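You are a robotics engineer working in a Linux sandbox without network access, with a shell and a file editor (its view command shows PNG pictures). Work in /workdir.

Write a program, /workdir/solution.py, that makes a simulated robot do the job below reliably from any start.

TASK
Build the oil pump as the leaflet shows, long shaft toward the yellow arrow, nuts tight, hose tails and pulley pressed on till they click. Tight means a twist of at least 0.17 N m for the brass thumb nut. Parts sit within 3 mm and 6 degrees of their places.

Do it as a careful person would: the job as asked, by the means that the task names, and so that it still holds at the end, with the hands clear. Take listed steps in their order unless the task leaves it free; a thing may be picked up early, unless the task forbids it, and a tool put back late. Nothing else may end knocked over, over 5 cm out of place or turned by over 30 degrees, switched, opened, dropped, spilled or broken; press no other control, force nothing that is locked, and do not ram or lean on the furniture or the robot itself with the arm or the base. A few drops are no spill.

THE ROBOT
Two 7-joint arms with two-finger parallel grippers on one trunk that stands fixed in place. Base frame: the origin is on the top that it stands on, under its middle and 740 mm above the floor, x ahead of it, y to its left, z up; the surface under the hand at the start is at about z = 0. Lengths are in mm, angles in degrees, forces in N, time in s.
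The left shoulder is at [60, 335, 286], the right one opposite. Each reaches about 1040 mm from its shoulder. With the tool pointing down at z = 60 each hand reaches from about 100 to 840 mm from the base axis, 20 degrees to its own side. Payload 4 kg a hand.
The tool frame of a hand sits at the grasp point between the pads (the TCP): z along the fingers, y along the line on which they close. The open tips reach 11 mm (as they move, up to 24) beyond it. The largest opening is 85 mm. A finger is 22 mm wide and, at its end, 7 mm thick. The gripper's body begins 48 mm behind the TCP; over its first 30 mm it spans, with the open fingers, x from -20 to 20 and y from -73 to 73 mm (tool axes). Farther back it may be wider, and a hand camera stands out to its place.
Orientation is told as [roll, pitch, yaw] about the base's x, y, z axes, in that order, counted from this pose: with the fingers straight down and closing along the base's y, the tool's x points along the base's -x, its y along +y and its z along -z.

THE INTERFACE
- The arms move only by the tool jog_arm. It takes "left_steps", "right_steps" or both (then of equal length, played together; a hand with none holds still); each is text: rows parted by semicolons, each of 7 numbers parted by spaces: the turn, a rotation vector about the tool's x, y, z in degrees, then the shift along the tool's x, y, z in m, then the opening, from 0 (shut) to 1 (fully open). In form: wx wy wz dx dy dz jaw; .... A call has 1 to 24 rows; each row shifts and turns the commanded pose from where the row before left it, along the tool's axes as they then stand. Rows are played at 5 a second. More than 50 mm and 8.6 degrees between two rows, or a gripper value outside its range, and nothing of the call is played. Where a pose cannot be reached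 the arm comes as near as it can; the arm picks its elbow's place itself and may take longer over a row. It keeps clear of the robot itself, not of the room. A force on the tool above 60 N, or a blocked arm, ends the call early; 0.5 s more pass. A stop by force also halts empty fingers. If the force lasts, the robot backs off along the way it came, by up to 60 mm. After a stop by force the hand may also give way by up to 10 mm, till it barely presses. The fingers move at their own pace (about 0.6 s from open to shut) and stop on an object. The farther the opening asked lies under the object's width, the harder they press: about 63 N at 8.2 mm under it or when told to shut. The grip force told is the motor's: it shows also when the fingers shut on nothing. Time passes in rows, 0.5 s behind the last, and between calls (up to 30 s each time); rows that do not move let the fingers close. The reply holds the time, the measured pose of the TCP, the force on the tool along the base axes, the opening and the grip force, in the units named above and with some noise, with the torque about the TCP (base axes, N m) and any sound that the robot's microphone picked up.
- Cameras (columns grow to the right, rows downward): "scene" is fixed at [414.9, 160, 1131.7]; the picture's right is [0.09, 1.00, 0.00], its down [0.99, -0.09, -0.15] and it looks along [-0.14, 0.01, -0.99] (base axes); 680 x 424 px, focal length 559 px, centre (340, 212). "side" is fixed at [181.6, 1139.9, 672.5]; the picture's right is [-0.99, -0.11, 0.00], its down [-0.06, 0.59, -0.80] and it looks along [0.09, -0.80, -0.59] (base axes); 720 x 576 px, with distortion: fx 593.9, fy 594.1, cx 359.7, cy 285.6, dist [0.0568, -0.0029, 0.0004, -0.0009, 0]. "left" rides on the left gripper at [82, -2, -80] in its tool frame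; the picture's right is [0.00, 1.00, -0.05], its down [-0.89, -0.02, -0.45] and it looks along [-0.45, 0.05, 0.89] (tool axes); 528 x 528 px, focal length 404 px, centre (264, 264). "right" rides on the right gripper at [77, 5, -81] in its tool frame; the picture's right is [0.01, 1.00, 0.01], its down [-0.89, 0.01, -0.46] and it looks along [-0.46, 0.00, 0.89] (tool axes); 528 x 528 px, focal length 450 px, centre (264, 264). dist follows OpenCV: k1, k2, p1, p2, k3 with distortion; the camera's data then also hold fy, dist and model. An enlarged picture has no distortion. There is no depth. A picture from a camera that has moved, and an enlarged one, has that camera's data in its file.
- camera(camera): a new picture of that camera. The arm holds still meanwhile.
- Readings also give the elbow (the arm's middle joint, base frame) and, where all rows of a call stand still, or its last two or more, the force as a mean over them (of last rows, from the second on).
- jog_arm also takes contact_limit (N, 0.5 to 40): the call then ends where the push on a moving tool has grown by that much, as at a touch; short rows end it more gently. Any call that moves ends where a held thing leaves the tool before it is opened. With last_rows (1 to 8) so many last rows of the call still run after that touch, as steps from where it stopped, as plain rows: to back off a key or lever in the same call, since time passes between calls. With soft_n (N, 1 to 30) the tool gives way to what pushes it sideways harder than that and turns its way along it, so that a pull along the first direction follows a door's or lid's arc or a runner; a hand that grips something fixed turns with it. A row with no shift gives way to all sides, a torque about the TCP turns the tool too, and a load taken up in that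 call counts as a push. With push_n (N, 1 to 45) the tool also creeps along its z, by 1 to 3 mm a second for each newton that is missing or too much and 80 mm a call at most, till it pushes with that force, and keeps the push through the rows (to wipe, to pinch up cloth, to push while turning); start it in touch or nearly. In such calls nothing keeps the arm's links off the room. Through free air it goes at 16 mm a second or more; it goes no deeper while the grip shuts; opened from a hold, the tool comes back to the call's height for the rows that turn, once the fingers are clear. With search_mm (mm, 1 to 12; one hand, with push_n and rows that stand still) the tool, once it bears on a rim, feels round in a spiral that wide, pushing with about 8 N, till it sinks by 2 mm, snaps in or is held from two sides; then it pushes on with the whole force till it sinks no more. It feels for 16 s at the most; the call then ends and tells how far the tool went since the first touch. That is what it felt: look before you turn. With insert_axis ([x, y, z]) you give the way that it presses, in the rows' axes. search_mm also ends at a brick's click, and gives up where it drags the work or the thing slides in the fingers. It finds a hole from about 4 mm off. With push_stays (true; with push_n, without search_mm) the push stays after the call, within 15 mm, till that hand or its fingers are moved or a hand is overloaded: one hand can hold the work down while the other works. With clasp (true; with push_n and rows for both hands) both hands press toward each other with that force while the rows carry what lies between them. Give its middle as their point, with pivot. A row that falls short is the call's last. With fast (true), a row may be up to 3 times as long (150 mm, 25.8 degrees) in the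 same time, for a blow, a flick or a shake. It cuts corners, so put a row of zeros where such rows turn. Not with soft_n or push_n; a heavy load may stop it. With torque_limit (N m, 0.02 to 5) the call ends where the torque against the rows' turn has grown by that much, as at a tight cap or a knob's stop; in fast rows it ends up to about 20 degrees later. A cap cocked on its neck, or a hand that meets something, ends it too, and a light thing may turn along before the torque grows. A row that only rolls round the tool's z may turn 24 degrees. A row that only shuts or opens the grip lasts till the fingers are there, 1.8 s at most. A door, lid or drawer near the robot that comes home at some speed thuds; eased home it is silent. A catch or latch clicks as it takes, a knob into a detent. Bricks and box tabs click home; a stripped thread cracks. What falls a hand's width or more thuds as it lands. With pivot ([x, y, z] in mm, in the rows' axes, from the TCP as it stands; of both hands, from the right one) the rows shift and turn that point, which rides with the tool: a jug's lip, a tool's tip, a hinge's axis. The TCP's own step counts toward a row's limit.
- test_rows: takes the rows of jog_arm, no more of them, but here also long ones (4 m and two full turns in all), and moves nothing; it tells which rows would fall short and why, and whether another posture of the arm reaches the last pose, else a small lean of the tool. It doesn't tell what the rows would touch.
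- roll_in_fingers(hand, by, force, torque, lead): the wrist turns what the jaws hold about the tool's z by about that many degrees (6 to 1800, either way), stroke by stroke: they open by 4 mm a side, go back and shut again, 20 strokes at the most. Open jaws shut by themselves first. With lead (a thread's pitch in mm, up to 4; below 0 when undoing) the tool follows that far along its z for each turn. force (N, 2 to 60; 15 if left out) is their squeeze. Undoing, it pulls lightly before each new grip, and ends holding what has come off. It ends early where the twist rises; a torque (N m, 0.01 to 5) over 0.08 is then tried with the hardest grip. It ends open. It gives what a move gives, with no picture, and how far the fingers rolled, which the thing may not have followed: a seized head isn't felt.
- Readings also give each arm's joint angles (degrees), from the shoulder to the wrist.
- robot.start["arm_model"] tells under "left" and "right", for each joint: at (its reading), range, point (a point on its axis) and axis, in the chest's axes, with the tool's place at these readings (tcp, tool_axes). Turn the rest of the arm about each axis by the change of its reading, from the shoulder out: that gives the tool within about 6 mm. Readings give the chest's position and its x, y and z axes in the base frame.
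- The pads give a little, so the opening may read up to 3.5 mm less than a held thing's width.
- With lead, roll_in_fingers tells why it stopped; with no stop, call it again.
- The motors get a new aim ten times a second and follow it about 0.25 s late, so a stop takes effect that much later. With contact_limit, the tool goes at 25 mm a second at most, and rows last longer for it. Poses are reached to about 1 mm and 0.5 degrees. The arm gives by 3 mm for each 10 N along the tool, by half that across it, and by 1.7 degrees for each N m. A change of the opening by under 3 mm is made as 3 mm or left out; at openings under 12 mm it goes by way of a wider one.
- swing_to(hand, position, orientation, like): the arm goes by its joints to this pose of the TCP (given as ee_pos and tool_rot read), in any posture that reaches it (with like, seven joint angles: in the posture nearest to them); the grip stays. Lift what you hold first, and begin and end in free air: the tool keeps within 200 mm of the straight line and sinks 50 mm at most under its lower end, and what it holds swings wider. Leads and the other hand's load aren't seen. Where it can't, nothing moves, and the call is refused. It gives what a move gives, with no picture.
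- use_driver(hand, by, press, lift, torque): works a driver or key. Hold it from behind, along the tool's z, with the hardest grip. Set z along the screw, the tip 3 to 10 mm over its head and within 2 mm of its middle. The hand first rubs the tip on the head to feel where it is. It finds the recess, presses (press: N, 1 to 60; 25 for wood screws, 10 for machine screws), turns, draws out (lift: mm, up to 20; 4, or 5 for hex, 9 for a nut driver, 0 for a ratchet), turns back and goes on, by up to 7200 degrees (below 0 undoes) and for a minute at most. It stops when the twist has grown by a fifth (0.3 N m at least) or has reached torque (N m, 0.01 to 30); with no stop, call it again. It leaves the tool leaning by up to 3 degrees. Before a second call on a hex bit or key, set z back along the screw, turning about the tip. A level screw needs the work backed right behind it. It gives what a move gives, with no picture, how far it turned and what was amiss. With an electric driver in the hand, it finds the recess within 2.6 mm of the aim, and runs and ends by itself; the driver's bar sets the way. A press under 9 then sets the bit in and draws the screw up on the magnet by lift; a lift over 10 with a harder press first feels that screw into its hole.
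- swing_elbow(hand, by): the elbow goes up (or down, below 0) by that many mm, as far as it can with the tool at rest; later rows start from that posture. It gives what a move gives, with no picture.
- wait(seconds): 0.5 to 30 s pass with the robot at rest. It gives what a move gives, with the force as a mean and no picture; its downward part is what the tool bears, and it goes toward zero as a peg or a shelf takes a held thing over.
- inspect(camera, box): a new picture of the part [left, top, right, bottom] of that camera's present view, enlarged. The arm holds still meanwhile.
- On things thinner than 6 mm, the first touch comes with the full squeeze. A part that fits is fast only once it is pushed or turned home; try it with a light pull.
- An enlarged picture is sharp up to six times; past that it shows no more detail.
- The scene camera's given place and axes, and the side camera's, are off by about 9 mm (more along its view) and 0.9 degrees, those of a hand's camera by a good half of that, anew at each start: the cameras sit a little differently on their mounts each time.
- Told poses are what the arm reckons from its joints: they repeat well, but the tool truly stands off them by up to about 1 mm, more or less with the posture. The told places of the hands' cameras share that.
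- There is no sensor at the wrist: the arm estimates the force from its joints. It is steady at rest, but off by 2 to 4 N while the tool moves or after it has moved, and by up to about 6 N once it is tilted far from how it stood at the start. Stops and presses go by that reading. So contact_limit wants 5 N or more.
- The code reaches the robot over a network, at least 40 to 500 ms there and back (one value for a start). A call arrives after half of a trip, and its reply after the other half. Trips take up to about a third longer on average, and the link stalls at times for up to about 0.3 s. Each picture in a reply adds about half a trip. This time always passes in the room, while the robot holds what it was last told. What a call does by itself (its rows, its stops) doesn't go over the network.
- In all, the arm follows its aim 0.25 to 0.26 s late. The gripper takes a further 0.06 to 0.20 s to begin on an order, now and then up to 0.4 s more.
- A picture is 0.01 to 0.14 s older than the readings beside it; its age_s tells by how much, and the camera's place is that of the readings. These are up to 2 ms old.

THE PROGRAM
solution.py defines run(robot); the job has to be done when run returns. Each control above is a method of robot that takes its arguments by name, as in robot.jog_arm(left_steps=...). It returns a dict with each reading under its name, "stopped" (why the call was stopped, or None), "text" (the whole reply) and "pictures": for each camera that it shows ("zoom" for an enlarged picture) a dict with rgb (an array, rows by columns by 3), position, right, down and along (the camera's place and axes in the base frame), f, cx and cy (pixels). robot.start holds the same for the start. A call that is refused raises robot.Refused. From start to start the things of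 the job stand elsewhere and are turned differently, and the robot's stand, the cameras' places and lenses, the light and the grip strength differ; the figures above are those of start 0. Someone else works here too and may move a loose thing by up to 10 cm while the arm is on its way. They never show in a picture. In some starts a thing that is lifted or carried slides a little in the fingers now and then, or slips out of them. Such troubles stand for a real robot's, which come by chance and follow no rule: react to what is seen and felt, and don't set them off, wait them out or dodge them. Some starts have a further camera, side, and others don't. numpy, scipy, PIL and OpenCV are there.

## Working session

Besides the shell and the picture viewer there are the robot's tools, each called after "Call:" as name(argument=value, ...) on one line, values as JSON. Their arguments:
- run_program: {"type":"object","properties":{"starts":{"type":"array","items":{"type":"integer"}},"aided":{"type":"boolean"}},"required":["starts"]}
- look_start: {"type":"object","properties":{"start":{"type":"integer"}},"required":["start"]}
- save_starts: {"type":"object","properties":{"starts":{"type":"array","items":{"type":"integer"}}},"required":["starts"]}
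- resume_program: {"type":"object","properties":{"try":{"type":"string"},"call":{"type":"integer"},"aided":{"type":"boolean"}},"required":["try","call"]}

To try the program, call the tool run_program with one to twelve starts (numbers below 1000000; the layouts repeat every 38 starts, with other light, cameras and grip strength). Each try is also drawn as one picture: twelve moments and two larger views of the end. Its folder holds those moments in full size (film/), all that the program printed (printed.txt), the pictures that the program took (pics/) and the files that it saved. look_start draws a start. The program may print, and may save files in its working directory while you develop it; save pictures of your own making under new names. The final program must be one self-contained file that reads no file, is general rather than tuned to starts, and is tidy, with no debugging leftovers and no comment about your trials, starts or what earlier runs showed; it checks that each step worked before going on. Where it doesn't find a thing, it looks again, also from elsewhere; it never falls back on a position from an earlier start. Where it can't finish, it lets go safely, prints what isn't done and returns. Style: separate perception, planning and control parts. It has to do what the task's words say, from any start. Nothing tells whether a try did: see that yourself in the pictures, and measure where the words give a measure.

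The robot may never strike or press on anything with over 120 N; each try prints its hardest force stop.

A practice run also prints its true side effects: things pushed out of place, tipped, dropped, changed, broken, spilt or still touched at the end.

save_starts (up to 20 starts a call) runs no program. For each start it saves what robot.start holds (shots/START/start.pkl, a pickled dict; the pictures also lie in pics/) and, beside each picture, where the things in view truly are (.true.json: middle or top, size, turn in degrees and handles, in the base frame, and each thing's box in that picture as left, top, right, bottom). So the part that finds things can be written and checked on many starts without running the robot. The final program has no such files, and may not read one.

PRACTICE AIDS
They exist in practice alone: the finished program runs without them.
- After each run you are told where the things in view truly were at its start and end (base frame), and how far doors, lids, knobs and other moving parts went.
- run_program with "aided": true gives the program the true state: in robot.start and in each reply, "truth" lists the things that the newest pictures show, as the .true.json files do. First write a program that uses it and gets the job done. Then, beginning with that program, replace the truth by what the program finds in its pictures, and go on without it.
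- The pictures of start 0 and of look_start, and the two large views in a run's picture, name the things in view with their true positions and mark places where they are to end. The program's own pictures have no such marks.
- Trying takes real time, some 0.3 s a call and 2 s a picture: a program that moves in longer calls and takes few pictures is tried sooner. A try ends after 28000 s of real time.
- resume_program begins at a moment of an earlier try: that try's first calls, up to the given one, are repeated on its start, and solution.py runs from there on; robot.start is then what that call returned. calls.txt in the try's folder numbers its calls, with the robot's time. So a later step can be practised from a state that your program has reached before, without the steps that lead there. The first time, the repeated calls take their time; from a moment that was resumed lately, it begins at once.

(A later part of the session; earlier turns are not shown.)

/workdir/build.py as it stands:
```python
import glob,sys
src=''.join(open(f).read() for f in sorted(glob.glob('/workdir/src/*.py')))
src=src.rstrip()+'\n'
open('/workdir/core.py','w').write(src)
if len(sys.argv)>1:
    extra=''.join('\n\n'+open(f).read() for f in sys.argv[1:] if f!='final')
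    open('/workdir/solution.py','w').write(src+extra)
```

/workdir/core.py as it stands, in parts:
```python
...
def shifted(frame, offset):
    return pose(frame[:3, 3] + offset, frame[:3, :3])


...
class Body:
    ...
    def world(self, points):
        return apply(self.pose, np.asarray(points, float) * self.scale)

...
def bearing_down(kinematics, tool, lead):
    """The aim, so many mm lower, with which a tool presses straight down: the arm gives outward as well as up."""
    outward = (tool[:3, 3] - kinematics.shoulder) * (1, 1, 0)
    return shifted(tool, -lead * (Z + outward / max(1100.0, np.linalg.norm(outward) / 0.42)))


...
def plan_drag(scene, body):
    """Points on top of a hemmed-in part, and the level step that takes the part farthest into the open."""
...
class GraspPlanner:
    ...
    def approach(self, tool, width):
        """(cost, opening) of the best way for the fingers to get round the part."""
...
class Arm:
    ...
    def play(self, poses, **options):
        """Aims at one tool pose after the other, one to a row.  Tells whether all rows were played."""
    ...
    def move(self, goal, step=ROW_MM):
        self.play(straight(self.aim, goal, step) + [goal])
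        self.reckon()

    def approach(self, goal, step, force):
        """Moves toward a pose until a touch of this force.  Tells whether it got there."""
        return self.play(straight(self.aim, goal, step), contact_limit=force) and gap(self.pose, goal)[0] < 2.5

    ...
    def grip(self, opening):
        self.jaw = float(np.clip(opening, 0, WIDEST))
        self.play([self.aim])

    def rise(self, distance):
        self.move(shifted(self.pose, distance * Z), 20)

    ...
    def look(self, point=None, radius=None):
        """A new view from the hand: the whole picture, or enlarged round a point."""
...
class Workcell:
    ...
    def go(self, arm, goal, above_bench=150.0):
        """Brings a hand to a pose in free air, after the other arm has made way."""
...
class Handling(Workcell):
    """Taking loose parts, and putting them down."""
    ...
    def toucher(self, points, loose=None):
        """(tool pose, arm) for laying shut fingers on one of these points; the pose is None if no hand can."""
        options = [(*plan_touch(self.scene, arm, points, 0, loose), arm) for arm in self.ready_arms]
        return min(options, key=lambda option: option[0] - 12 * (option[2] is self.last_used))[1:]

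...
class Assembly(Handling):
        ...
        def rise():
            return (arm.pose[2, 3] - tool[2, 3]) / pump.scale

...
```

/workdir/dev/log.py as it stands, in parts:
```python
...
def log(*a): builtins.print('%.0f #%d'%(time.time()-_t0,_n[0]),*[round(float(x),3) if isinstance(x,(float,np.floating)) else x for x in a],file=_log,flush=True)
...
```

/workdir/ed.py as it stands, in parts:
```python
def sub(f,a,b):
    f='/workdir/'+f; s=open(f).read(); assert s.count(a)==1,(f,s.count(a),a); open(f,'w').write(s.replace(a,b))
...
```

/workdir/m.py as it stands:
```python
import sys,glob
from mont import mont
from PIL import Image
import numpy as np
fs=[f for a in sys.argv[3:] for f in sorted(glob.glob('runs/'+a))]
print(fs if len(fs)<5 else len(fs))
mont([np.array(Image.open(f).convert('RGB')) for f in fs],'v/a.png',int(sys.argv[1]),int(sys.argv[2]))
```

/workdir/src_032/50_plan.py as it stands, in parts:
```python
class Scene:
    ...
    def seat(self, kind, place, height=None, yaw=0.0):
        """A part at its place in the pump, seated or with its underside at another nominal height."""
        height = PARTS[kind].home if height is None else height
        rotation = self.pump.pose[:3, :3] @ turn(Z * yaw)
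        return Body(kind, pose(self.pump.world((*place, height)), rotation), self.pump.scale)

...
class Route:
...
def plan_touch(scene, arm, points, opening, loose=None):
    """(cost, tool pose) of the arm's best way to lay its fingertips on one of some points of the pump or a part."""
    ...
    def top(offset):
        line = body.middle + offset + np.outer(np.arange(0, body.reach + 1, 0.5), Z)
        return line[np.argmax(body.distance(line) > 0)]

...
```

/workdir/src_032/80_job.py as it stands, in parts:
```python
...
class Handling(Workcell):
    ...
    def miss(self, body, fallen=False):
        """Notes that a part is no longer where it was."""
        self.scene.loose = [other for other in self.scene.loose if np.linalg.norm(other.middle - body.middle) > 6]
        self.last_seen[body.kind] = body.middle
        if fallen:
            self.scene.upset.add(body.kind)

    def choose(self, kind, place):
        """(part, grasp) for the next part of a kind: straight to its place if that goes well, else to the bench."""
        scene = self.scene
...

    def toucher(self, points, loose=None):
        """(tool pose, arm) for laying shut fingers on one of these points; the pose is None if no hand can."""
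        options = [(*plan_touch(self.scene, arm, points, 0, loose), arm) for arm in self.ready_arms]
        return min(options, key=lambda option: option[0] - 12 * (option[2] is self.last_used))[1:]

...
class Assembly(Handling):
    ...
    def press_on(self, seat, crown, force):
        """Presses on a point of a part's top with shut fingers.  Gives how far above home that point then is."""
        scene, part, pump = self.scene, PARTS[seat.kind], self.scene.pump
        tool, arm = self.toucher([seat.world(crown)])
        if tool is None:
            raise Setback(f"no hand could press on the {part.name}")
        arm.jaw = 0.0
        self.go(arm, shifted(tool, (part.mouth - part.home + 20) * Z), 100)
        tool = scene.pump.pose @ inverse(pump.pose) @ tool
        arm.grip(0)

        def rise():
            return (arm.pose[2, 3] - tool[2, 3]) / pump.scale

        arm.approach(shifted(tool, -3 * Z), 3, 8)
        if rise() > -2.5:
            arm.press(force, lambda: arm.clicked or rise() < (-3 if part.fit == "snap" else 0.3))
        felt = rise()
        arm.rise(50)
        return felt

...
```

View /workdir/runs/032_start1540/film.png

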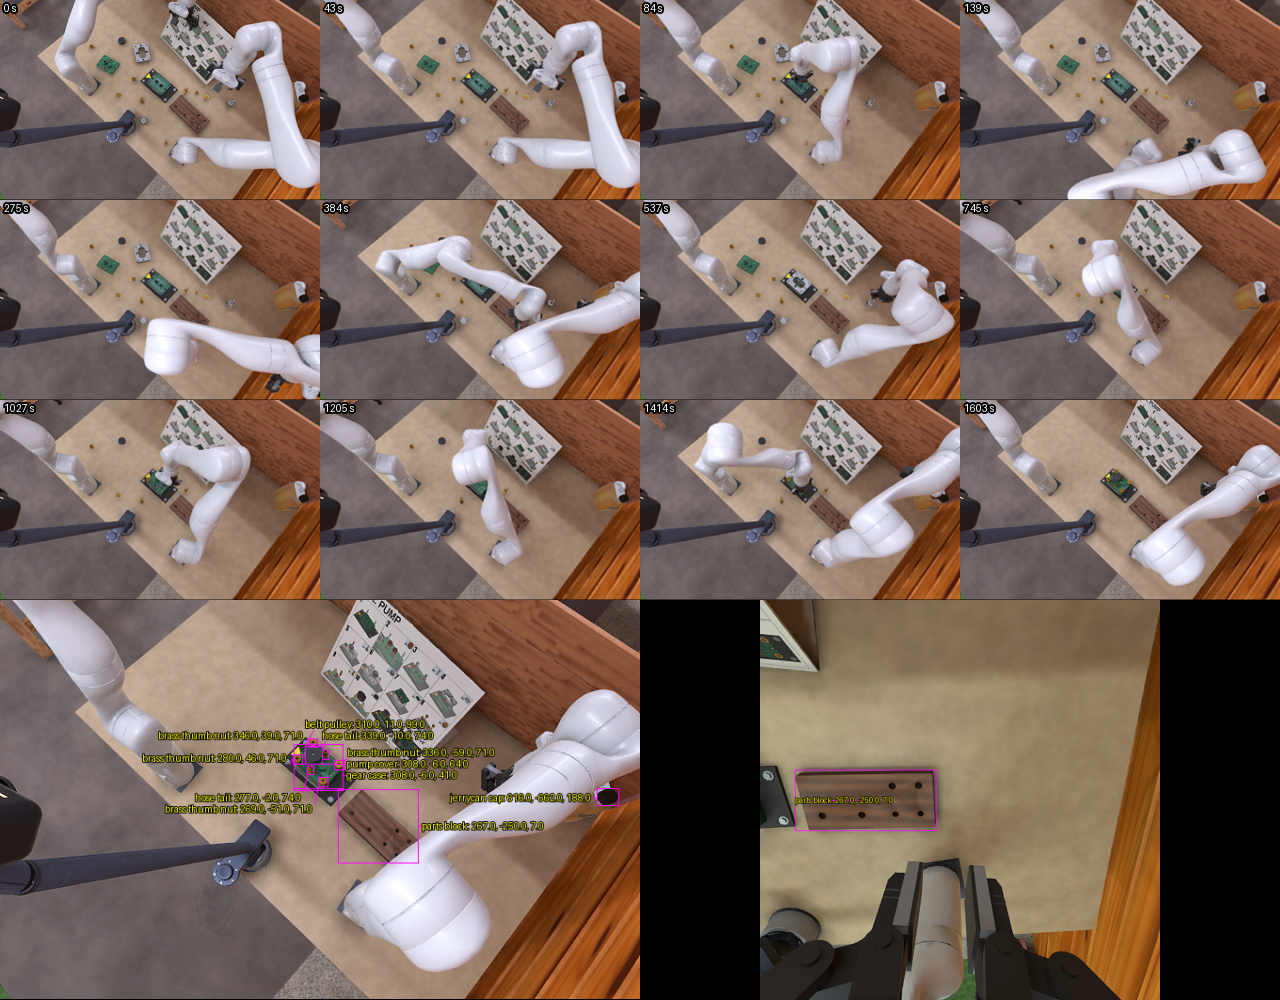

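```bash
cd /workdir && ls runs/032_start1541 | grep -E "^d(59|60|61)"; python3 m.py 3 520 '032_start1541/d595*' '032_start1541/d609*' '032_start1541/d613*'; grep -n "def plan_drag" -A22 src/50_plan.py; grep -n "def plan_touch" -A28 src/50_plan.py; grep -n "def bearing_down" -A10 src/*.py
```

```text
d595_watch.jpg
d607_watch.jpg
d609_hosetail_loose.jpg
d613_hosetail_held.jpg
d616_hosetail_held.jpg
['runs/032_start1541/d595_watch.jpg', 'runs/032_start1541/d609_hosetail_loose.jpg', 'runs/032_start1541/d613_hosetail_held.jpg']
215:def plan_drag(scene, body):
216-    """Points on top of a hemmed-in part, and the level step that takes the part farthest into the open."""
217-    around = np.vstack([circle(body.reach + extra, 0) for extra in (0, 10, 20, 30)]) + body.middle
218-
219-    def hindrance(step):
220-        swept = np.vstack([body.skin + share * step + 3 * Z for share in (0.3, 1.0)])
221-        return 5e-4 * np.linalg.norm(body.middle + step - scene.pump.middle) + sum(
222-            np.mean(other.distance(around + step) < 0) - min(0.0, other.distance(swept).min()) / 20
223-            for other in scene.bodies(body))
224-
225-    def top(offset):
226-        line = body.middle + offset + np.outer(np.arange(0, body.reach + 1, 0.5), Z)
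227-        return line[np.argmax(body.distance(line) > 0)]
228-
229-    step = min(18 * level(np.arange(0, 360, 15)), key=hindrance)
230-    tops = [top(share * step) for share in (0, 0.25, 0.5)]
231-    return [point for point in tops if point[2] > tops[0][2] - 1], step
232-
233-
234-def plan_stroke(scene, arm, tool):
235-    """How far back and how far forward the hand is free to roll about its own axis from this pose."""
236-    kinematics, ends = arm.kinematics, []
237-    crowded, tipped = max(10.0, scene.crowding(kinematics, arm.joints) + 5), max(40.0, abs(arm.joints[2]) + 2)
198:def plan_touch(scene, arm, points, opening, loose=None):
199-    """(cost, tool pose) of the arm's best way to lay its fingertips on one of some points of the pump or a part."""
200-    tip, options = fingertip(opening), []
201-    for point, spin, lean in itertools.product(points, range(0, 360, 30), range(-40, 41, 10)):
202-        rotation = turn(Z * (heading(point - arm.kinematics.shoulder) + spin)) @ TOOL_DOWN @ turn(Y * lean)
203-        corner = (-np.sign(rotation[2, 0].round(3)) * (PAD_HALF - PAD_CORNER), 0, tip - PAD_CORNER)
204-        tool = pose(point + PAD_CORNER * Z - rotation @ corner, rotation)
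205-        options.append((reach_cost(arm.kinematics, tool) + arm.reluctance(tool) + abs(lean) / 2, tool))
206-    chosen = (np.inf, None)
207-    for cost, tool in sorted(options, key=rating):
208-        if cost + room_cost(9) >= chosen[0]:
209-            break
210-        room = scene.clearance(tool, opening, loose, 9) if loose else scene.clearance(shifted(tool, 8 * Z), opening) - 3
211-        chosen = min(chosen, (cost + room_cost(room) + crowding_cost(scene, arm, tool), tool), key=rating)
212-    return chosen
213-
214-
215-def plan_drag(scene, body):
216-    """Points on top of a hemmed-in part, and the level step that takes the part farthest into the open."""
217-    around = np.vstack([circle(body.reach + extra, 0) for extra in (0, 10, 20, 30)]) + body.middle
218-
219-    def hindrance(step):
220-        swept = np.vstack([body.skin + share * step + 3 * Z for share in (0.3, 1.0)])
221-        return 5e-4 * np.linalg.norm(body.middle + step - scene.pump.middle) + sum(
222-            np.mean(other.distance(around + step) < 0) - min(0.0, other.distance(swept).min()) / 20
223-            for other in scene.bodies(body))
224-
225-    def top(offset):
226-        line = body.middle + offset + np.outer(np.arange(0, body.reach + 1, 0.5), Z)
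src/45_path.py:46:def bearing_down(kinematics, tool, lead):
src/45_path.py-47-    """The aim, so many mm lower, with which a tool presses straight down: the arm gives outward as well as up."""
src/45_path.py-48-    outward = (tool[:3, 3] - kinematics.shoulder) * (1, 1, 0)
src/45_path.py-49-    return shifted(tool, -lead * (Z + outward / max(1100.0, np.linalg.norm(outward) / 0.42)))
src/45_path.py-50-
src/45_path.py-51-
src/45_path.py-52-def transit(kinematics, joints, start, goal, height, tuck=0.0):
src/45_path.py-53-    """A path that rises to `height`, swings round the shoulder with the elbow up, and sinks onto the goal.
src/45_path.py-54-
src/45_path.py-55-    Halfway it is drawn toward the shoulder by the share `tuck` of its reach beyond the folded arm's.
src/45_path.py-56-    """
```

View /workdir/v/a.png

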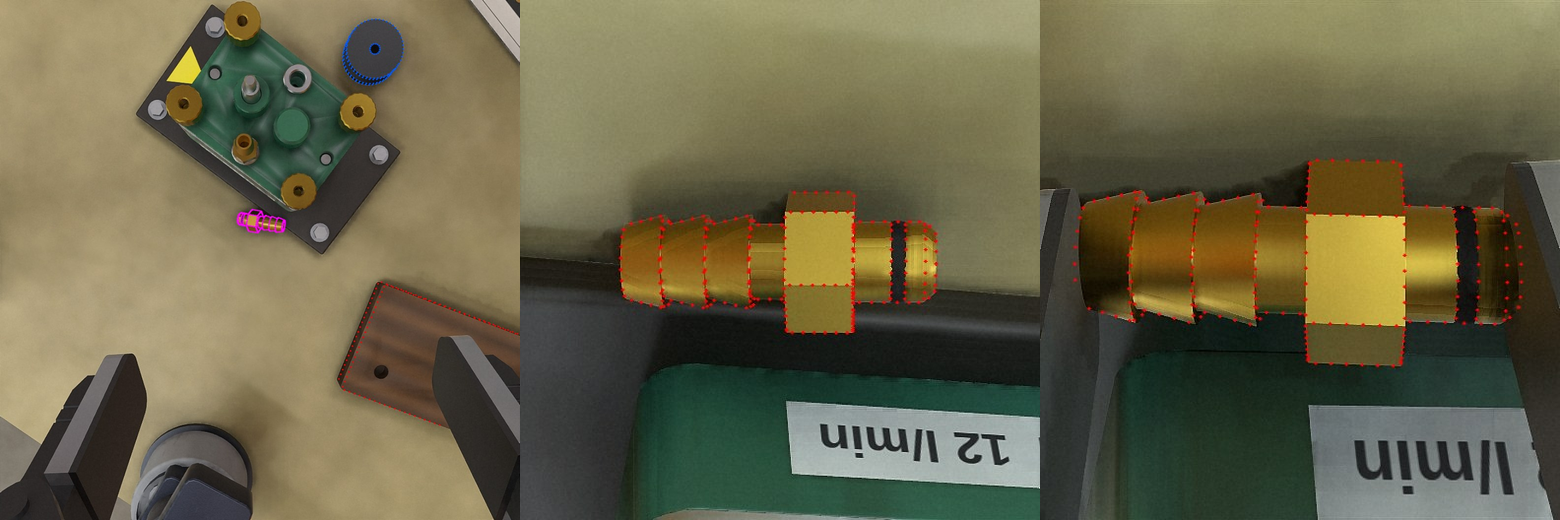

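```bash
cd /workdir && cat dev/mkresume.py; echo ----; head -c 1500 dev/resume.py | cut -c1-300; echo; echo ----; grep -n "DRAG" -B3 -A4 dev/trace.py; grep -l DRAG runs/*/log.txt
```

```text
# mkresume.py RUN N [only] -> dev/resume.py : continues RUN from the part begun at call N
import sys,glob,base64,zlib,pickle
run,n=sys.argv[1],int(sys.argv[2]); d=f'/workdir/runs/{run}/'
S=pickle.load(open(glob.glob(d+'s%03d_*.pkl'%n)[0],'rb')); st=pickle.load(open(d+'start.pkl','rb'))
blob=base64.b85encode(zlib.compress(pickle.dumps((S,st)))).decode()
open('/workdir/dev/resume.py','w').write('import base64,zlib\n_S,_ST=pickle.loads(zlib.decompress(base64.b85decode(%r)))\nLOST=%s\n'%(blob,sys.argv[3] if len(sys.argv)>3 else None)+'''
def run(robot):
    try:
        now=robot.start; robot=Spy(robot); robot.start=_ST; pickle.dump(_ST,open('start.pkl','wb')); job=JOB[0]=Assembly(robot); S=_S
        for a in job.arms.values(): a.move=lambda *x:None; a.look=lambda a=a:a.lens
        job.find_pump(_ST['pictures']); sc=job.scene
        sc.pump=Body(*S['pump']); sc.loose=[Body(*t) for t in S['loose']]; sc.upset=set(S['upset'])
        for (k,p),f in S['fitted'].items(): sc.build_in(k,p,sc.seat(k,p,yaw=heading(f[:,0])))
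        sc.relief.height=S['height'].astype(float); sc.relief.bench=S['bench']
        for h,v in S['arms'].items():
            a=job.arms[h]; del a.move,a.look; vars(a).update(v); a._read(now); a.aim=a.pose
        job.last_used=job.arms[S['last']]
        if LOST:
            job.last_used=job.arms[LOST[2]]; sc.loose=[b for b in sc.loose if b.kind!=LOST[0]]; sc.upset.add(LOST[0]); job.last_seen[LOST[0]]=np.array(LOST[1],float)
        try:
            for kind,part in PARTS.items():
                for place in part.places:
                    if (kind,place) not in sc.fitted: job.fit(kind,place)
            print('The oil pump is built.')
        except (Setback,robot.Refused) as e: print('Stopped:',e,len(job.unfinished()))
        job.clear_hands()
    except Exception: log(traceback.format_exc()); builtins.print('CRASH')
''')
----
import base64,zlib
_S,_ST=pickle.loads(zlib.decompress(base64.b85decode('c%1B=2S60Z{>L$D%FF-dz0_wkcIovBcSpSwrHKmCd+#6}d+!Am<UqPK=^(ws(R*+99!u;!RrvpA_CSorm^}4j-p))mdwX-c^PAu8eSY7WS==-!?1#w{giu<~6$_eV=eOLSi}yU8oCAnGS3569uIt30iSBkQxtc=!6!d|Er<;R^lOuO`&?Fyke<yCxS6+e3eOAlZIC%Rx$t(}_3~;ma^Rrvc4f;PDKPLxoFaH3)K!*TsC^u*_uE`Dhz

----
41-hook(Handling,'choose',after=lambda r,j,k,p:log('chosen',r[1].arm.hand,'cost',r[1].cost,'direct',r[1].direct,'open',r[1].opening,'width',r[1].width,'tilt',angle_between(r[1].tool[:3,2],-Z),r[0].middle))
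42-hook(Assembly,'lower_in',after=lambda r,j,a,*_:log('lowered',r,j.scene.pump.local(a.held().pose[:3,3])))
43-hook(Assembly,'press_on',after=lambda r,*_:log('felt rise',r))
44:hook(Handling,'drag_free',before=lambda *_:log('DRAG'))
45-hook(Handling,'put_down',before=lambda *_:log('put down'))
46-def print(*a): log('PRINT',*a); builtins.print(*a)
47-def run(robot):
48-    try:
runs/020_start46/log.txt
runs/020_start50/log.txt
runs/024_start54/log.txt
runs/025_start1037/log.txt
runs/026_start88/log.txt
runs/026_start91/log.txt
runs/026_start99/log.txt
runs/032_start1541/log.txt
```

```bash
cd /workdir && for r in 024_start54 025_start1037; do echo == $r; grep -A16 DRAG runs/$r/log.txt | grep -E "DRAG|found|contact_limit': (6|15)|chosen|PRINT" | cut -d' ' -f2- | sed 's/, /,/g; s/  */ /g; s/ M \[[^]]*\]//' | cut -c1-170; done; sed -n '/^class GraspPlanner/,$p' src/50_plan.py
```

```text
== 024_start54
#621 DRAG
#621 PRINT Trying again: no brass thumb nut was within reach.
#628 found [('bl',220,-245),('pu',336,-363),('ho',362,-292),('nu',291,57),('ho',94,-210)]
#628 chosen left cost 75.314 direct False open 37.476 width 23.476 tilt 15.0 [290.82 57.02 8.11]
#630 PRINT Trying again: the brass thumb nut had been mistaken.
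#630 DRAG
#630 PRINT Trying again: no brass thumb nut was within reach.
#637 found [('bl',220,-245),('pu',336,-363),('ho',362,-292),('ho',94,-210),('nu',291,57)]
#637 chosen left cost 75.399 direct False open 37.476 width 23.476 tilt 15.0 [290.61 56.76 8.11]
#639 PRINT Trying again: the brass thumb nut had been mistaken.
#639 DRAG
#639 PRINT Trying again: no brass thumb nut was within reach.
#646 found [('bl',220,-245),('pu',336,-363),('ho',362,-292),('ho',94,-210),('nu',291,57)]
#646 chosen left cost 75.173 direct False open 37.476 width 23.476 tilt 15.0 [290.91 56.86 8.11]
#648 PRINT Trying again: the brass thumb nut had been mistaken.
#648 DRAG
#648 PRINT Trying again: no brass thumb nut was within reach.
#655 found [('bl',220,-245),('pu',336,-363),('ho',362,-292),('ho',94,-210),('nu',291,57)]
#655 chosen left cost 75.117 direct False open 37.476 width 23.476 tilt 15.0 [291.23 57.14 8.12]
#657 PRINT Trying again: the brass thumb nut had been mistaken.
#657 DRAG
#657 PRINT Trying again: no brass thumb nut was within reach.
#664 found [('bl',220,-245),('pu',336,-363),('ho',362,-292),('ho',94,-210),('nu',291,57)]
#664 chosen left cost 75.582 direct False open 37.476 width 23.476 tilt 15.0 [291. 57.42 8.11]
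#666 PRINT Trying again: the brass thumb nut had been mistaken.
#666 PRINT Stopped: the brass thumb nut had been mistaken 4
== 025_start1037
#645 DRAG
#649 jog_ l 14 {'contact_limit': 6} t 1503.8 [153.6,-35.7,34.6] [0.1,-20.0,14.2] F [-1.2,0.9,5.7] o 0.0 80.9 q3 -20.7 
#650 jog_ l 10 {'contact_limit': 15} t 1506.5 [136.5,-30.1,33.3] [0.1,-20.0,14.2] F [1.9,0.2,0.7] o 0.0 65.3 q3 -21.0 
#651 PRINT Trying again: no hose tail was within reach.
#658 found [('bl',188,-262),('pu',313,-178),('ho',152,-32)]
#658 DRAG
#661 jog_ l 14 {'contact_limit': 6} t 1532.8 [151.6,-32.2,34.4] [0.3,-19.9,14.3] F [0.9,-1.0,3.8] o 0.0 65.6 q3 -20.2 stopped in row 14 (left hand): the force on the tool
#662 jog_ l 10 {'contact_limit': 15} t 1535.6 [133.1,-31.3,32.2] [0.3,-19.9,14.2] F [1.6,-0.7,1.0] o 0.0 66.0 q3 -20.6 
#663 PRINT Trying again: no hose tail was within reach.
#670 found [('bl',188,-262),('pu',313,-178),('ho',152,-29)]
#670 chosen right cost 218.285 direct False open 47.995 width 39.995 tilt 6.4 [151.71 -28.8 -1.02]
class GraspPlanner:
    """Chooses how to take one loose part, and where to put it: on its seat, or first elsewhere on the bench.

    A choice of goals is a function of the part and the tool's pose on it.  It gives pairs of
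    the part at a goal and a function that tells the cost of what then remains to be done.
    """

    def __init__(self, scene, arms, moving, place):
        self.scene, self.arms, self.moving, self.place = scene, arms, moving, place
        self.part = PARTS[moving.kind]
        self.most_skew = 4 if self.part.fit == "thread" else 80      # of the fingers against the part's axis
        self._release_costs, self._onward_costs = {}, {}

    def seat_goals(self, body, tool):
        if angle_between(tool[:3, 2], -body.axis) > self.most_skew:
            return []
        if self.part.period >= 180:
            yaws = np.arange(0, 360, self.part.period)
        else:
            yaws = np.arange(0, 360, 15) - heading(body.pose[:3, :3].T @ tool[:3, 1])
        return [(self.scene.seat(body.kind, self.place, self.part.release, yaw), nothing_more) for yaw in yaws]

    def bench_goals(self, body, tool):
        known = np.array(USUAL_TILTS[body.kind] + ODD_TILTS.get(body.kind, ()))
        now = known[abs(known - angle_between(self.moving.axis, Z)).argmin()]
        tilts = {*USUAL_TILTS[body.kind], now} | ({90} & set(known) if now == 180 else set())
        roll = 90 - heading(body.pose[:3, :3].T @ tool[:3, int(abs(body.axis @ tool[:3, 1]) < 0.7)])
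        goals = []
        for spot, tilt, yaw, side in itertools.product(self.spots, tilts, range(0, 360, 30), (0, 180)):
            goal = body.at(pose(spot, turn(Z * yaw) @ turn(Y * tilt) @ turn(Z * (roll + side))))
            goal = resting(goal.at(shifted(goal.pose, spot - goal.middle)), self.scene.bench)
            key = (*spot, tilt, yaw if tilt % 180 else (yaw + roll + side) // 45 if self.part.period >= 180 else 0)
            goals.append((goal, functools.partial(self.onward_cost, goal, key)))
        return goals

    def upright_goals(self, body, tool):
        if angle_between(tool[:3, 2], -body.axis) > 70:
            return []
        return [(resting(body.at(pose(body.middle, turn(Z * yaw))), self.scene.bench), nothing_more)
                for yaw in range(0, 360, 30)]

    def spots(self):
        """Free places on the bench: one handy for each arm, and two for both."""
        scene, relief, spots = self.scene, self.scene.relief, []
        room = depth_in(relief.bare)[relief.bare] * relief.CELL
        points = relief.grid.points(scene.bench)[relief.bare]
        for body in scene.bodies(self.moving):
            room = np.minimum(room, body.distance(points + 4 * Z))
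        room -= self.moving.reach
        cost = np.where(room > 15, 2500 / np.clip(room, 15, 110), np.inf)
        for end in (self.moving.middle, scene.pump.middle):
            cost += np.linalg.norm(points - end, axis=1) / 60
        for arms in [[arm] for arm in self.arms] + [self.arms] * 2:
            stretch = [abs(np.linalg.norm((points - arm.kinematics.shoulder)[:, :2], axis=1) - 480) for arm in arms]
            choice = (cost + (np.max(stretch, axis=0) / 35) ** 2).argmin()
            if np.isfinite(cost[choice]):
                spots.append(points[choice])
                cost[np.linalg.norm(points - points[choice], axis=1) < 70] = np.inf
        return spots

    def onward_cost(self, goal, key):
        """The cost of seating the part from a place on the bench, after standing it up there if need be.

        Where that cannot be done it is high, and more so for more tilt.
        """
        if key not in self._onward_costs:
            cost, tilt = self.grasp(goal, self.seat_goals).cost, angle_between(goal.axis, Z)
            if np.isinf(cost) and tilt > 10 and USUAL_TILTS[goal.kind] == (0,):
                cost = 120 + self.grasp(goal, self.upright_goals).cost
            self._onward_costs[key] = min(cost, 300 + 3 * tilt)
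        return self._onward_costs[key]

    def release_cost(self, arm, tool, width):
        key = (arm.hand, *np.rint(tool[:3, 3] / 2), *np.rint(tool[:3, :3].ravel() * 20))
        if key not in self._release_costs:
            spin = arm.kinematics.posture(tool)[6] * arm.kinematics.signs[6]
            cost = reach_cost(arm.kinematics, tool) + arm.distrust(tool)
            cost += abs(spin + 60) / 12 if self.part.fit == "thread" else abs(spin) / 40
            if np.isfinite(cost):
                cost += room_cost(self.scene.clearance(shifted(tool, 4 * Z), width + 8, self.moving, 4.0))
                cost += crowding_cost(self.scene, arm, tool)
            self._release_costs[key] = cost
        return self._release_costs[key]

    def destination(self, arm, body, tool, width, goals):
        """(cost, goal) of the best goal for a part held in this way."""
        hold, chosen = inverse(body.pose) @ tool, (np.inf, None)
        for goal, onward in goals(body, tool):
            cost = self.release_cost(arm, goal.pose @ hold, width)
            if cost < chosen[0]:
                chosen = min(chosen, (cost + onward(), goal), key=rating)
        return chosen

    def approach(self, tool, width):
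        """(cost, opening) of the best way for the fingers to get round the part."""
        options = []
        for slack, dearer in ((7, 0), (4, 3), (2, 12)):
            opening = min(WIDEST, width + 2 * slack)
            swept = tool @ pose(Z * (fingertip(width) - fingertip(opening)))
            options.append((room_cost(self.scene.clearance(swept, opening, self.moving)) + dearer, opening))
            if options[0][0] < room_cost(6):
                break
        cost, opening = min(options)
        way_in = (self.scene.clearance(tool @ pose(-back * Z), opening, self.moving, 1.0) for back in (30, 60, HOVER))
        return cost + 150 * (np.isfinite(cost) and min(way_in) < 0.5), opening

    def grasp(self, body, goals):
        """The best grasp that takes the part to one of the goals; its cost is infinite if there is none."""
        ways = [body]
        if self.part.reversible:
            ways = [way for way in (body, overturned(body, X)) if way.axis[2] > -0.3]
        chosen, at_present = Grasp(np.inf), body is self.moving
        dearest = 100 if at_present or goals == self.upright_goals else 0
        least = room_cost(4) if goals == self.seat_goals else 85 if body.kind == "hose tail" else 20
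        for zone, dearer in (((-9, 9, 12), 0), ((-9, -6, 12), 12), ((6, 9, 12), 12), ((-9, 9, 3), 25)):
            if dearer and (chosen.cost < least + 50 or not at_present):
                break
            options = [Grasp(cost + dearer + reach_cost(arm.kinematics, tool) + arm.reluctance(tool),
                             arm, way, tool, width)
                       for way in ways for tool, width, cost in pinch_poses(way, zone, dearest) for arm in self.arms]
            for grasp in sorted(options, key=lambda option: option.cost):
                if grasp.cost + room_cost(12) + least >= chosen.cost:
                    break
                if goals == self.seat_goals and angle_between(grasp.tool[:3, 2], -grasp.body.axis) > self.most_skew:
                    continue
                extra, grasp.opening = self.approach(grasp.tool, grasp.width)
                grasp.cost += extra + max(crowding_cost(self.scene, grasp.arm, tool)
                                          for tool in (grasp.tool, hovering(grasp.tool)))
                if grasp.cost + least < chosen.cost:
                    grasp.cost += self.destination(grasp.arm, grasp.body, grasp.tool, grasp.width, goals)[0]
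                    chosen = min(chosen, grasp, key=lambda option: option.cost)
        chosen.direct = goals == self.seat_goals
        return chosen
```

```bash
cd /workdir && python3 dev/mkresume.py 032_start1541 581 && cat > dev/dragx.py <<'E'
LEAD=2
class Done(BaseException): pass
def _drag(self, body):
    tops, step = plan_drag(self.scene, body)
    tool, arm = self.toucher(tops, body)
    log('tops',np.array(tops),'step',step,'middle',body.middle,'bench',self.scene.bench)
    arm.jaw = 0.0
    self.go(arm, shifted(tool, 40 * Z))
    arm.grip(0)
    ims=[]
    def shot(): ims.append(cv2.resize(arm.look(body.middle,40).rgb,(400,400)))
    shot()
    arm.approach(shifted(tool, -2 * Z), 3, 6); shot()
    start=arm.pose
    for a in (0,.25,.5,.75):
        arm.play([bearing_down(arm.kinematics, shifted(start, share * step), LEAD) for share in (a,a+.12,a+.25)]); shot()
    arm.rise(10); shot(); arm.move(shifted(tool,40*Z),10); shot()
    cv2.imwrite('dragx.jpg',np.vstack([np.hstack(ims[:4]),np.hstack(ims[4:])])[...,::-1])
    raise ValueError('end of experiment')
Handling.drag_free=_drag
E
python3 build.py dev/log.py dev/trace.py dev/resume.py dev/dragx.py
```

```text
(no output)
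```

Call:
resume_program(try="032_start1541", call=581)

```text
start 1541: the program ran to its end; ended at 1377 s after 19 calls; force stops 0; side effects: none; picture: runs/033_start1541/film.png
truly, at the start (base frame, mm): gear case middle [430.0, 237.0, 7.0], turned -45.0 degrees; pump cover middle [192.0, 197.0, 10.0], turned -4.0 degrees; long shaft gear middle [405.0, -58.0, 40.0], turned 172.0 degrees; short shaft gear middle [341.0, -322.0, 20.0], turned -68.0 degrees; bronze bush middle [402.0, 394.0, 3.0], turned 87.0 degrees; dowel pin middle [206.0, -222.0, 24.0], turned -129.0 degrees; bronze bush middle [433.0, -168.0, 3.0], turned -177.0 degrees; dowel pin middle [213.0, -266.0, 24.0], turned 33.0 degrees; hose tail middle [249.0, 72.0, 7.0], turned 116.0 degrees; hose tail middle [379.0, -142.0, 5.0], turned -101.0 degrees; brass thumb nut middle [452.0, 403.0, 7.0], turned 21.0 degrees; brass thumb nut middle [432.0, 484.0, 7.0], turned 119.0 degrees; brass thumb nut middle [53.0, -119.0, 7.0], turned 102.0 degrees; brass thumb nut middle [152.0, 303.0, 7.0], turned 44.0 degrees; belt pulley middle [424.0, 60.0, 5.0], turned 177.0 degrees; jerrycan cap middle [599.0, -519.0, 187.0], turned -98.0 degrees
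truly, at the end (base frame, mm): gear case middle [320.0, 103.0, 41.0], turned -97.0 degrees; pump cover middle [320.0, 103.0, 64.0], turned -97.0 degrees; long shaft gear middle [322.0, 121.0, 61.0], turned -115.0 degrees; short shaft gear middle [318.0, 85.0, 41.0], turned -23.0 degrees; bronze bush middle [318.0, 86.0, 23.0], turned 67.0 degrees; dowel pin middle [326.0, 155.0, 38.0], turned -134.0 degrees; bronze bush middle [322.0, 121.0, 23.0], turned -131.0 degrees; dowel pin middle [314.0, 52.0, 38.0], turned -2.0 degrees; hose tail middle [245.0, 69.0, 7.0], turned -177.0 degrees; hose tail middle [288.0, 107.0, 74.0], turned -67.0 degrees; brass thumb nut middle [348.0, 50.0, 71.0], turned 93.0 degrees; brass thumb nut middle [292.0, 157.0, 71.0], turned -36.0 degrees; brass thumb nut middle [360.0, 149.0, 71.0], turned -85.0 degrees; brass thumb nut middle [280.0, 58.0, 71.0], turned -37.0 degrees; belt pulley middle [424.0, 60.0, 5.0], turned 177.0 degrees; parts block middle [222.0, -173.0, 6.0], turned -81.0 degrees
CRASH
```

```bash
cd /workdir; grep -v '^ ' runs/033_start1541/log.txt | cut -c1-170 | head -30; cut -d' ' -f2- runs/033_start1541/log.txt | sed 's/, /,/g; s/  */ /g; s/ M \[[^]]*\]//' | cut -c1-170 | head -16
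```

```text
1561 #0 ===== hose tail (0, -32)
1571 #0 tops [[248.75  71.85  13.94]] step [-17.39  -4.66   0.  ] middle [248.75  71.85   8.44] bench -2.876
1579 #1    jog_ r 1  t 1356.1 [288.2, 105.2, 187.5] [-1.4, 0.4, -177.6] F [-0.8, -1.6, -1.4] M [0.1, -0.03, -0.17] o 0.0 29.9 q3 19.4  
1581 #2    swin r 1 {'position': [248.17, 71.8, 187.12], 'orientation': [0.0, 20.0, -175.15], 'like': [78.0, 22.0, 0.0, 107.1, 26.1, 48.0, -90.3]} t 1359.0 [247.6, 72.0, 
1583 #3    jog_ r 5  t 1360.8 [248.8, 71.7, 79.8] [0.3, 19.8, -175.0] F [0.7, -1.8, 0.4] M [0.21, 0.1, 0.08] o 0.0 29.8 q3 5.0  
1583 #4    jog_ r 1  t 1361.7 [248.8, 71.8, 80.2] [0.2, 19.8, -175.1] F [0.6, -1.8, 0.4] M [0.24, 0.09, 0.09] o 0.0 29.9 q3 5.0  
1588 #6    jog_ r 14 {'contact_limit': 6} t 1366.0 [249.2, 72.0, 41.8] [0.0, 20.2, -175.1] F [-0.4, -1.1, 0.0] M [0.34, -0.19, -0.09] o 0.0 29.6 q3 8.9 stopped in row 14 
1590 #8    jog_ r 3  t 1367.7 [245.2, 69.9, 41.3] [-0.1, 20.2, -175.1] F [-0.6, -2.7, 4.3] M [0.32, -0.32, 0.06] o 0.0 29.9 q3 9.3  
1592 #10    jog_ r 3  t 1369.4 [239.9, 69.3, 40.1] [-0.1, 20.1, -175.1] F [-1.3, -0.6, 3.0] M [0.29, -0.12, -0.12] o 0.0 29.4 q3 9.4  
1594 #12    jog_ r 3  t 1371.1 [236.2, 68.0, 39.7] [0.0, 20.2, -175.1] F [0.5, -2.3, 0.2] M [0.51, 0.07, -0.04] o 0.0 30.1 q3 9.7  
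1596 #14    jog_ r 3  t 1372.8 [232.0, 66.8, 39.5] [-0.1, 20.2, -175.1] F [0.7, -1.7, 0.1] M [0.37, 0.06, -0.02] o 0.0 29.9 q3 9.9  
1597 #16    jog_ r 2  t 1374.2 [231.8, 66.6, 49.3] [-0.1, 20.1, -175.1] F [0.0, -2.1, -0.2] M [0.31, -0.05, -0.1] o 0.0 29.6 q3 9.2  
1600 #18    jog_ r 5  t 1376.3 [248.2, 71.6, 80.0] [-0.1, 20.1, -175.1] F [-0.7, -1.8, -0.2] M [0.42, -0.13, -0.08] o 0.0 29.6 q3 6.3  
1600 #19 Traceback (most recent call last):
ValueError: end of experiment

#0 ===== hose tail (0,-32)
#0 tops [[248.75 71.85 13.94]] step [-17.39 -4.66 0. ] middle [248.75 71.85 8.44] bench -2.876
#1 jog_ r 1 t 1356.1 [288.2,105.2,187.5] [-1.4,0.4,-177.6] F [-0.8,-1.6,-1.4] o 0.0 29.9 q3 19.4 
#2 swin r 1 {'position': [248.17,71.8,187.12],'orientation': [0.0,20.0,-175.15],'like': [78.0,22.0,0.0,107.1,26.1,48.0,-90.3]} t 1359.0 [247.6,72.0,187.8] [0.2,19.9,-175.
#3 jog_ r 5 t 1360.8 [248.8,71.7,79.8] [0.3,19.8,-175.0] F [0.7,-1.8,0.4] o 0.0 29.8 q3 5.0 
#4 jog_ r 1 t 1361.7 [248.8,71.8,80.2] [0.2,19.8,-175.1] F [0.6,-1.8,0.4] o 0.0 29.9 q3 5.0 
#6 jog_ r 14 {'contact_limit': 6} t 1366.0 [249.2,72.0,41.8] [0.0,20.2,-175.1] F [-0.4,-1.1,0.0] o 0.0 29.6 q3 8.9 stopped in row 14 (right hand): the force on the tool c
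#8 jog_ r 3 t 1367.7 [245.2,69.9,41.3] [-0.1,20.2,-175.1] F [-0.6,-2.7,4.3] o 0.0 29.9 q3 9.3 
#10 jog_ r 3 t 1369.4 [239.9,69.3,40.1] [-0.1,20.1,-175.1] F [-1.3,-0.6,3.0] o 0.0 29.4 q3 9.4 
#12 jog_ r 3 t 1371.1 [236.2,68.0,39.7] [0.0,20.2,-175.1] F [0.5,-2.3,0.2] o 0.0 30.1 q3 9.7 
#14 jog_ r 3 t 1372.8 [232.0,66.8,39.5] [-0.1,20.2,-175.1] F [0.7,-1.7,0.1] o 0.0 29.9 q3 9.9 
#16 jog_ r 2 t 1374.2 [231.8,66.6,49.3] [-0.1,20.1,-175.1] F [0.0,-2.1,-0.2] o 0.0 29.6 q3 9.2 
#18 jog_ r 5 t 1376.3 [248.2,71.6,80.0] [-0.1,20.1,-175.1] F [-0.7,-1.8,-0.2] o 0.0 29.6 q3 6.3 
#19 Traceback (most recent call last):
 File "solution.py",line 3005,in run
 if (kind,place) not in sc.fitted: job.fit(kind,place)
```

View /workdir/runs/033_start1541/dragx.jpg

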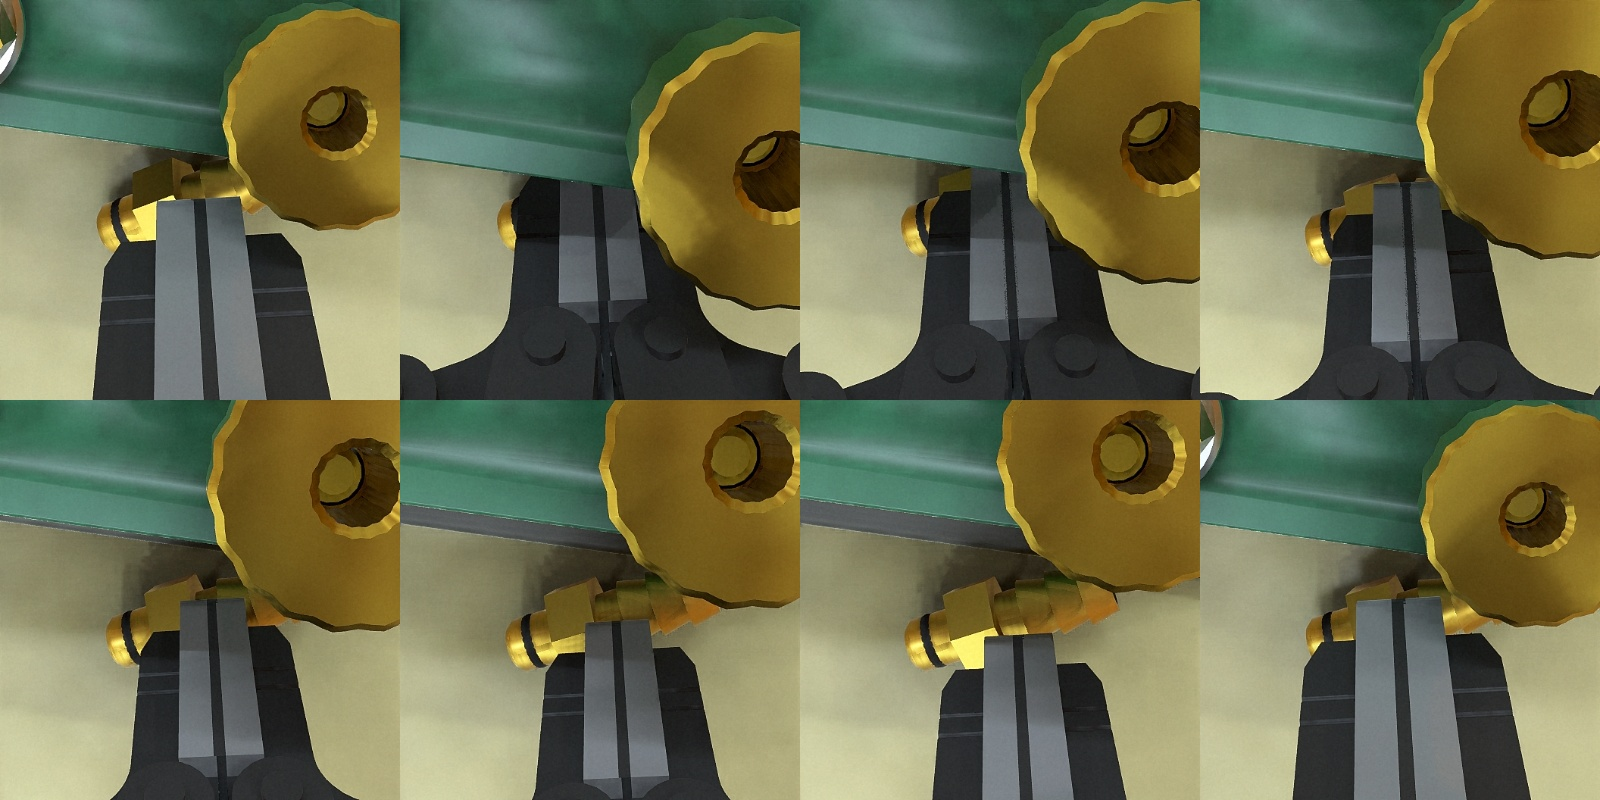

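```bash
cd /workdir && python3 - <<'E'
from ed import *
sub('src/50_plan.py','''    """Points on top of a hemmed-in part, and the level step that takes the part farthest into the open."""''',
'''    """Points by which to draw a hemmed-in part, the best first, and the level step that takes it into the open.

    A narrow part would roll from under the fingertips, so they are best hooked behind its top.
    """''')
sub('src/50_plan.py','''    tops = [top(share * step) for share in (0, 0.25, 0.5)]
    return [point for point in tops if point[2] > tops[0][2] - 1], step
''','''    behind, *tops = [top(share * step) for share in (-0.5, 0, 0.25, 0.5)]
    hooks = [tops[0] - step / 2 - 3 * Z] if behind[2] < tops[0][2] - 1 else []
    return hooks + [point for point in tops if point[2] > tops[0][2] - 1], step
''')
sub('src/80_job.py','''        tops, step = plan_drag(self.scene, body)
        tool, arm = self.toucher(tops, body)
        if tool is not None:
            arm.jaw = 0.0
''','''        points, step = plan_drag(self.scene, body)
        for point in points:
            tool, arm = self.toucher(point, body)
            if tool is None:
                continue
            arm.jaw = 0.0
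''')
sub('src/80_job.py','''            self.scene.upset.add(body.kind)

    def hover_over''','''            self.scene.upset.add(body.kind)
            break

    def hover_over''')
sub('src/80_job.py','''    def toucher(self, points, loose=None):
        """(tool pose, arm) for laying shut fingers on one of these points; the pose is None if no hand can."""
        options = [(*plan_touch(self.scene, arm, points, 0, loose), arm) for arm in self.ready_arms]''','''    def toucher(self, point, loose=None):
        """(tool pose, arm) for laying shut fingers on a point; the pose is None if no hand can."""
        options = [(*plan_touch(self.scene, arm, [point], 0, loose), arm) for arm in self.ready_arms]''')
sub('src/80_job.py','self.toucher([seat.world(crown)])','self.toucher(seat.world(crown))')
E
grep -n "def room_cost" -A4 src/50_plan.py; grep -n "    def clearance" -A26 src/50_plan.py; python3 build.py dev/log.py dev/trace.py dev/resume.py
```

```text
322:def room_cost(room):
323-    return np.inf if room < 0.5 else 40 / room
324-
325-
326-def crowding_cost(scene, arm, tool):
72:    def clearance(self, tool, opening, but=None, enough=12.0):
73-        """The room round the hand at this pose, up to `enough`."""
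74-        hand = gripper(tool, opening)
75-        points = hand.world(hand.shape.surface)
76-        spare = np.where(hand.shape.surface[:, 2] < -40, 0, enough + 2)
77-        room = min(enough, (points[:, 2] - self.bench + spare).min())
78-        for body in self.bodies(but):
79-            if room > 0 and hand.distance(body.middle[None])[0] < body.reach + room:
80-                room = min(room, hand.clearance(body))
81-        return room
82-
83-    def room(self, points):
84-        """Each point's distance from the leaflet, the mast, the walls and the like."""
85-        foot, pole = (body.distance(points) for body in self.mast)
86-        return np.min([self.relief.room(points - Z * self.bench), foot + 25, pole], 0)
87-
88-    def crowding(self, kinematics, joints, berth=15):
89-        """By how many mm an arm in this posture lacks room."""
90-        centres, radii = kinematics.spheres(joints)
91-        lack = radii + berth - self.room(centres)
92-        return max(0.0, lack[UPPER_ARM:].max(), lack[COLUMN:UPPER_ARM].max() / 4)
93-
94-
95-def arm_gap(spheres, other_spheres):
96-    (centres, radii), (other_centres, other_radii) = spheres, other_spheres
97-    return (np.linalg.norm(centres[:, None] - other_centres, axis=-1) - radii[:, None] - other_radii).min()
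98-
```

Call:
resume_program(try="032_start1541", call=581)

```text
start 1541: the program ran to its end; ended at 1572 s after 110 calls; force stops 0; side effects: none; picture: runs/034_start1541/film.png
truly, at the start (base frame, mm): gear case middle [430.0, 237.0, 7.0], turned -45.0 degrees; pump cover middle [192.0, 197.0, 10.0], turned -4.0 degrees; long shaft gear middle [405.0, -58.0, 40.0], turned 172.0 degrees; short shaft gear middle [341.0, -322.0, 20.0], turned -68.0 degrees; bronze bush middle [402.0, 394.0, 3.0], turned 87.0 degrees; dowel pin middle [206.0, -222.0, 24.0], turned -129.0 degrees; bronze bush middle [433.0, -168.0, 3.0], turned -177.0 degrees; dowel pin middle [213.0, -266.0, 24.0], turned 33.0 degrees; hose tail middle [249.0, 72.0, 7.0], turned 116.0 degrees; hose tail middle [379.0, -142.0, 5.0], turned -101.0 degrees; brass thumb nut middle [452.0, 403.0, 7.0], turned 21.0 degrees; brass thumb nut middle [432.0, 484.0, 7.0], turned 119.0 degrees; brass thumb nut middle [53.0, -119.0, 7.0], turned 102.0 degrees; brass thumb nut middle [152.0, 303.0, 7.0], turned 44.0 degrees; belt pulley middle [424.0, 60.0, 5.0], turned 177.0 degrees; jerrycan cap middle [599.0, -519.0, 187.0], turned -98.0 degrees
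truly, at the end (base frame, mm): gear case middle [320.0, 103.0, 41.0], turned -97.0 degrees; pump cover middle [320.0, 103.0, 64.0], turned -97.0 degrees; long shaft gear middle [322.0, 121.0, 61.0], turned -115.0 degrees; dowel pin middle [326.0, 155.0, 38.0], turned -134.0 degrees; dowel pin middle [314.0, 52.0, 38.0], turned -2.0 degrees; hose tail middle [352.0, 99.0, 74.0], turned 53.0 degrees; hose tail middle [288.0, 107.0, 74.0], turned -67.0 degrees; brass thumb nut middle [348.0, 50.0, 71.0], turned 93.0 degrees; brass thumb nut middle [292.0, 157.0, 71.0], turned -36.0 degrees; brass thumb nut middle [360.0, 149.0, 71.0], turned -85.0 degrees; brass thumb nut middle [280.0, 58.0, 71.0], turned -37.0 degrees; belt pulley middle [322.0, 121.0, 100.0], turned 49.0 degrees; jerrycan cap middle [599.0, -519.0, 187.0], turned -98.0 degrees; small jerrycan middle [637.0, -524.0, 106.0], turned -98.0 degrees
Trying again: no hose tail was within reach.
Trying again: no hose tail was within reach.
The oil pump is built.
```

```bash
cd /workdir; cut -d' ' -f2- runs/034_start1541/log.txt | sed 's/, /,/g; s/  */ /g; s/ M \[[^]]*\]//' | cut -c1-150 | head -22
```

```text
#0 ===== hose tail (0,-32)
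#0 DRAG
#1 jog_ r 1 t 1356.2 [288.2,105.1,187.6] [-1.4,0.4,-177.6] F [-0.6,-1.9,-0.2] o 0.0 29.9 q3 19.4 
#2 swin r 1 {'position': [248.17,71.8,187.12],'orientation': [0.0,20.0,-175.15],'like': [78.0,22.0,0.0,107.1,26.1,48.0,-90.3]} t 1359.1 [248.3,72.1,18
#3 jog_ r 5 t 1360.9 [248.0,71.4,79.5] [0.1,19.7,-175.2] F [0.2,-1.6,0.7] o 0.0 29.9 q3 5.6 
#4 jog_ r 1 t 1361.8 [248.1,71.5,79.9] [0.0,19.7,-175.2] F [0.2,-1.5,0.6] o 0.0 29.4 q3 5.6 
#5 jog_ r 14 {'contact_limit': 6} t 1365.6 [248.2,72.7,41.6] [0.1,20.2,-175.1] F [-1.0,-0.3,0.3] o 0.0 29.9 q3 9.3 stopped in row 14 (right hand): the
#6 jog_ r 10 {'contact_limit': 15} t 1368.4 [231.9,66.6,39.8] [0.0,20.3,-175.1] F [2.2,-1.5,-0.4] o 0.0 30.3 q3 10.5 
#7 jog_ r 5 t 1370.1 [232.7,66.2,100.1] [0.0,20.2,-175.2] F [-1.0,-1.3,0.4] o 0.0 29.4 q3 6.2 
#7 PRINT Trying again: no hose tail was within reach.
#8 jog_ r 9 t 1372.9 [211.2,41.6,261.7] [3.0,23.3,-144.5] F [0.3,-1.5,-0.6] o 85.2 0.0 q3 -3.9 
#14 found [('bl',223,-175),('pu',423,60),('ho',248,71)]
#14 DRAG
#15 jog_ r 7 t 1390.0 [247.8,69.8,79.6] [0.1,20.0,-175.1] F [-0.7,-0.8,-0.1] o 0.0 28.6 q3 7.1 
#16 jog_ r 1 t 1391.0 [247.8,69.9,80.0] [0.0,20.0,-175.1] F [-0.6,-0.8,-0.1] o 0.0 28.5 q3 7.1 
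#17 jog_ r 14 {'contact_limit': 6} t 1394.8 [247.8,70.1,41.4] [0.0,20.0,-175.1] F [-0.1,-3.0,-1.0] o 0.0 29.0 q3 10.2 stopped in row 14 (right hand): 
#18 jog_ r 10 {'contact_limit': 15} t 1397.5 [230.7,64.9,39.9] [0.0,20.0,-175.1] F [-0.5,-2.5,0.8] o 0.0 28.9 q3 11.2 
#19 jog_ r 5 t 1399.2 [230.7,64.9,100.6] [0.0,20.0,-175.1] F [0.0,-3.6,-0.3] o 0.0 28.2 q3 7.2 
#19 PRINT Trying again: no hose tail was within reach.
#20 jog_ r 13 t 1402.8 [230.5,26.0,261.5] [2.9,22.8,-114.6] F [-0.8,-0.8,-0.9] o 85.2 0.1 q3 -4.6 
#26 found [('bl',222,-173),('pu',423,60),('ho',245,69)]
#26 chosen right cost 268.747 direct False open 50.315 width 42.315 tilt 16.524 [244.55 68.91 6.74]
```

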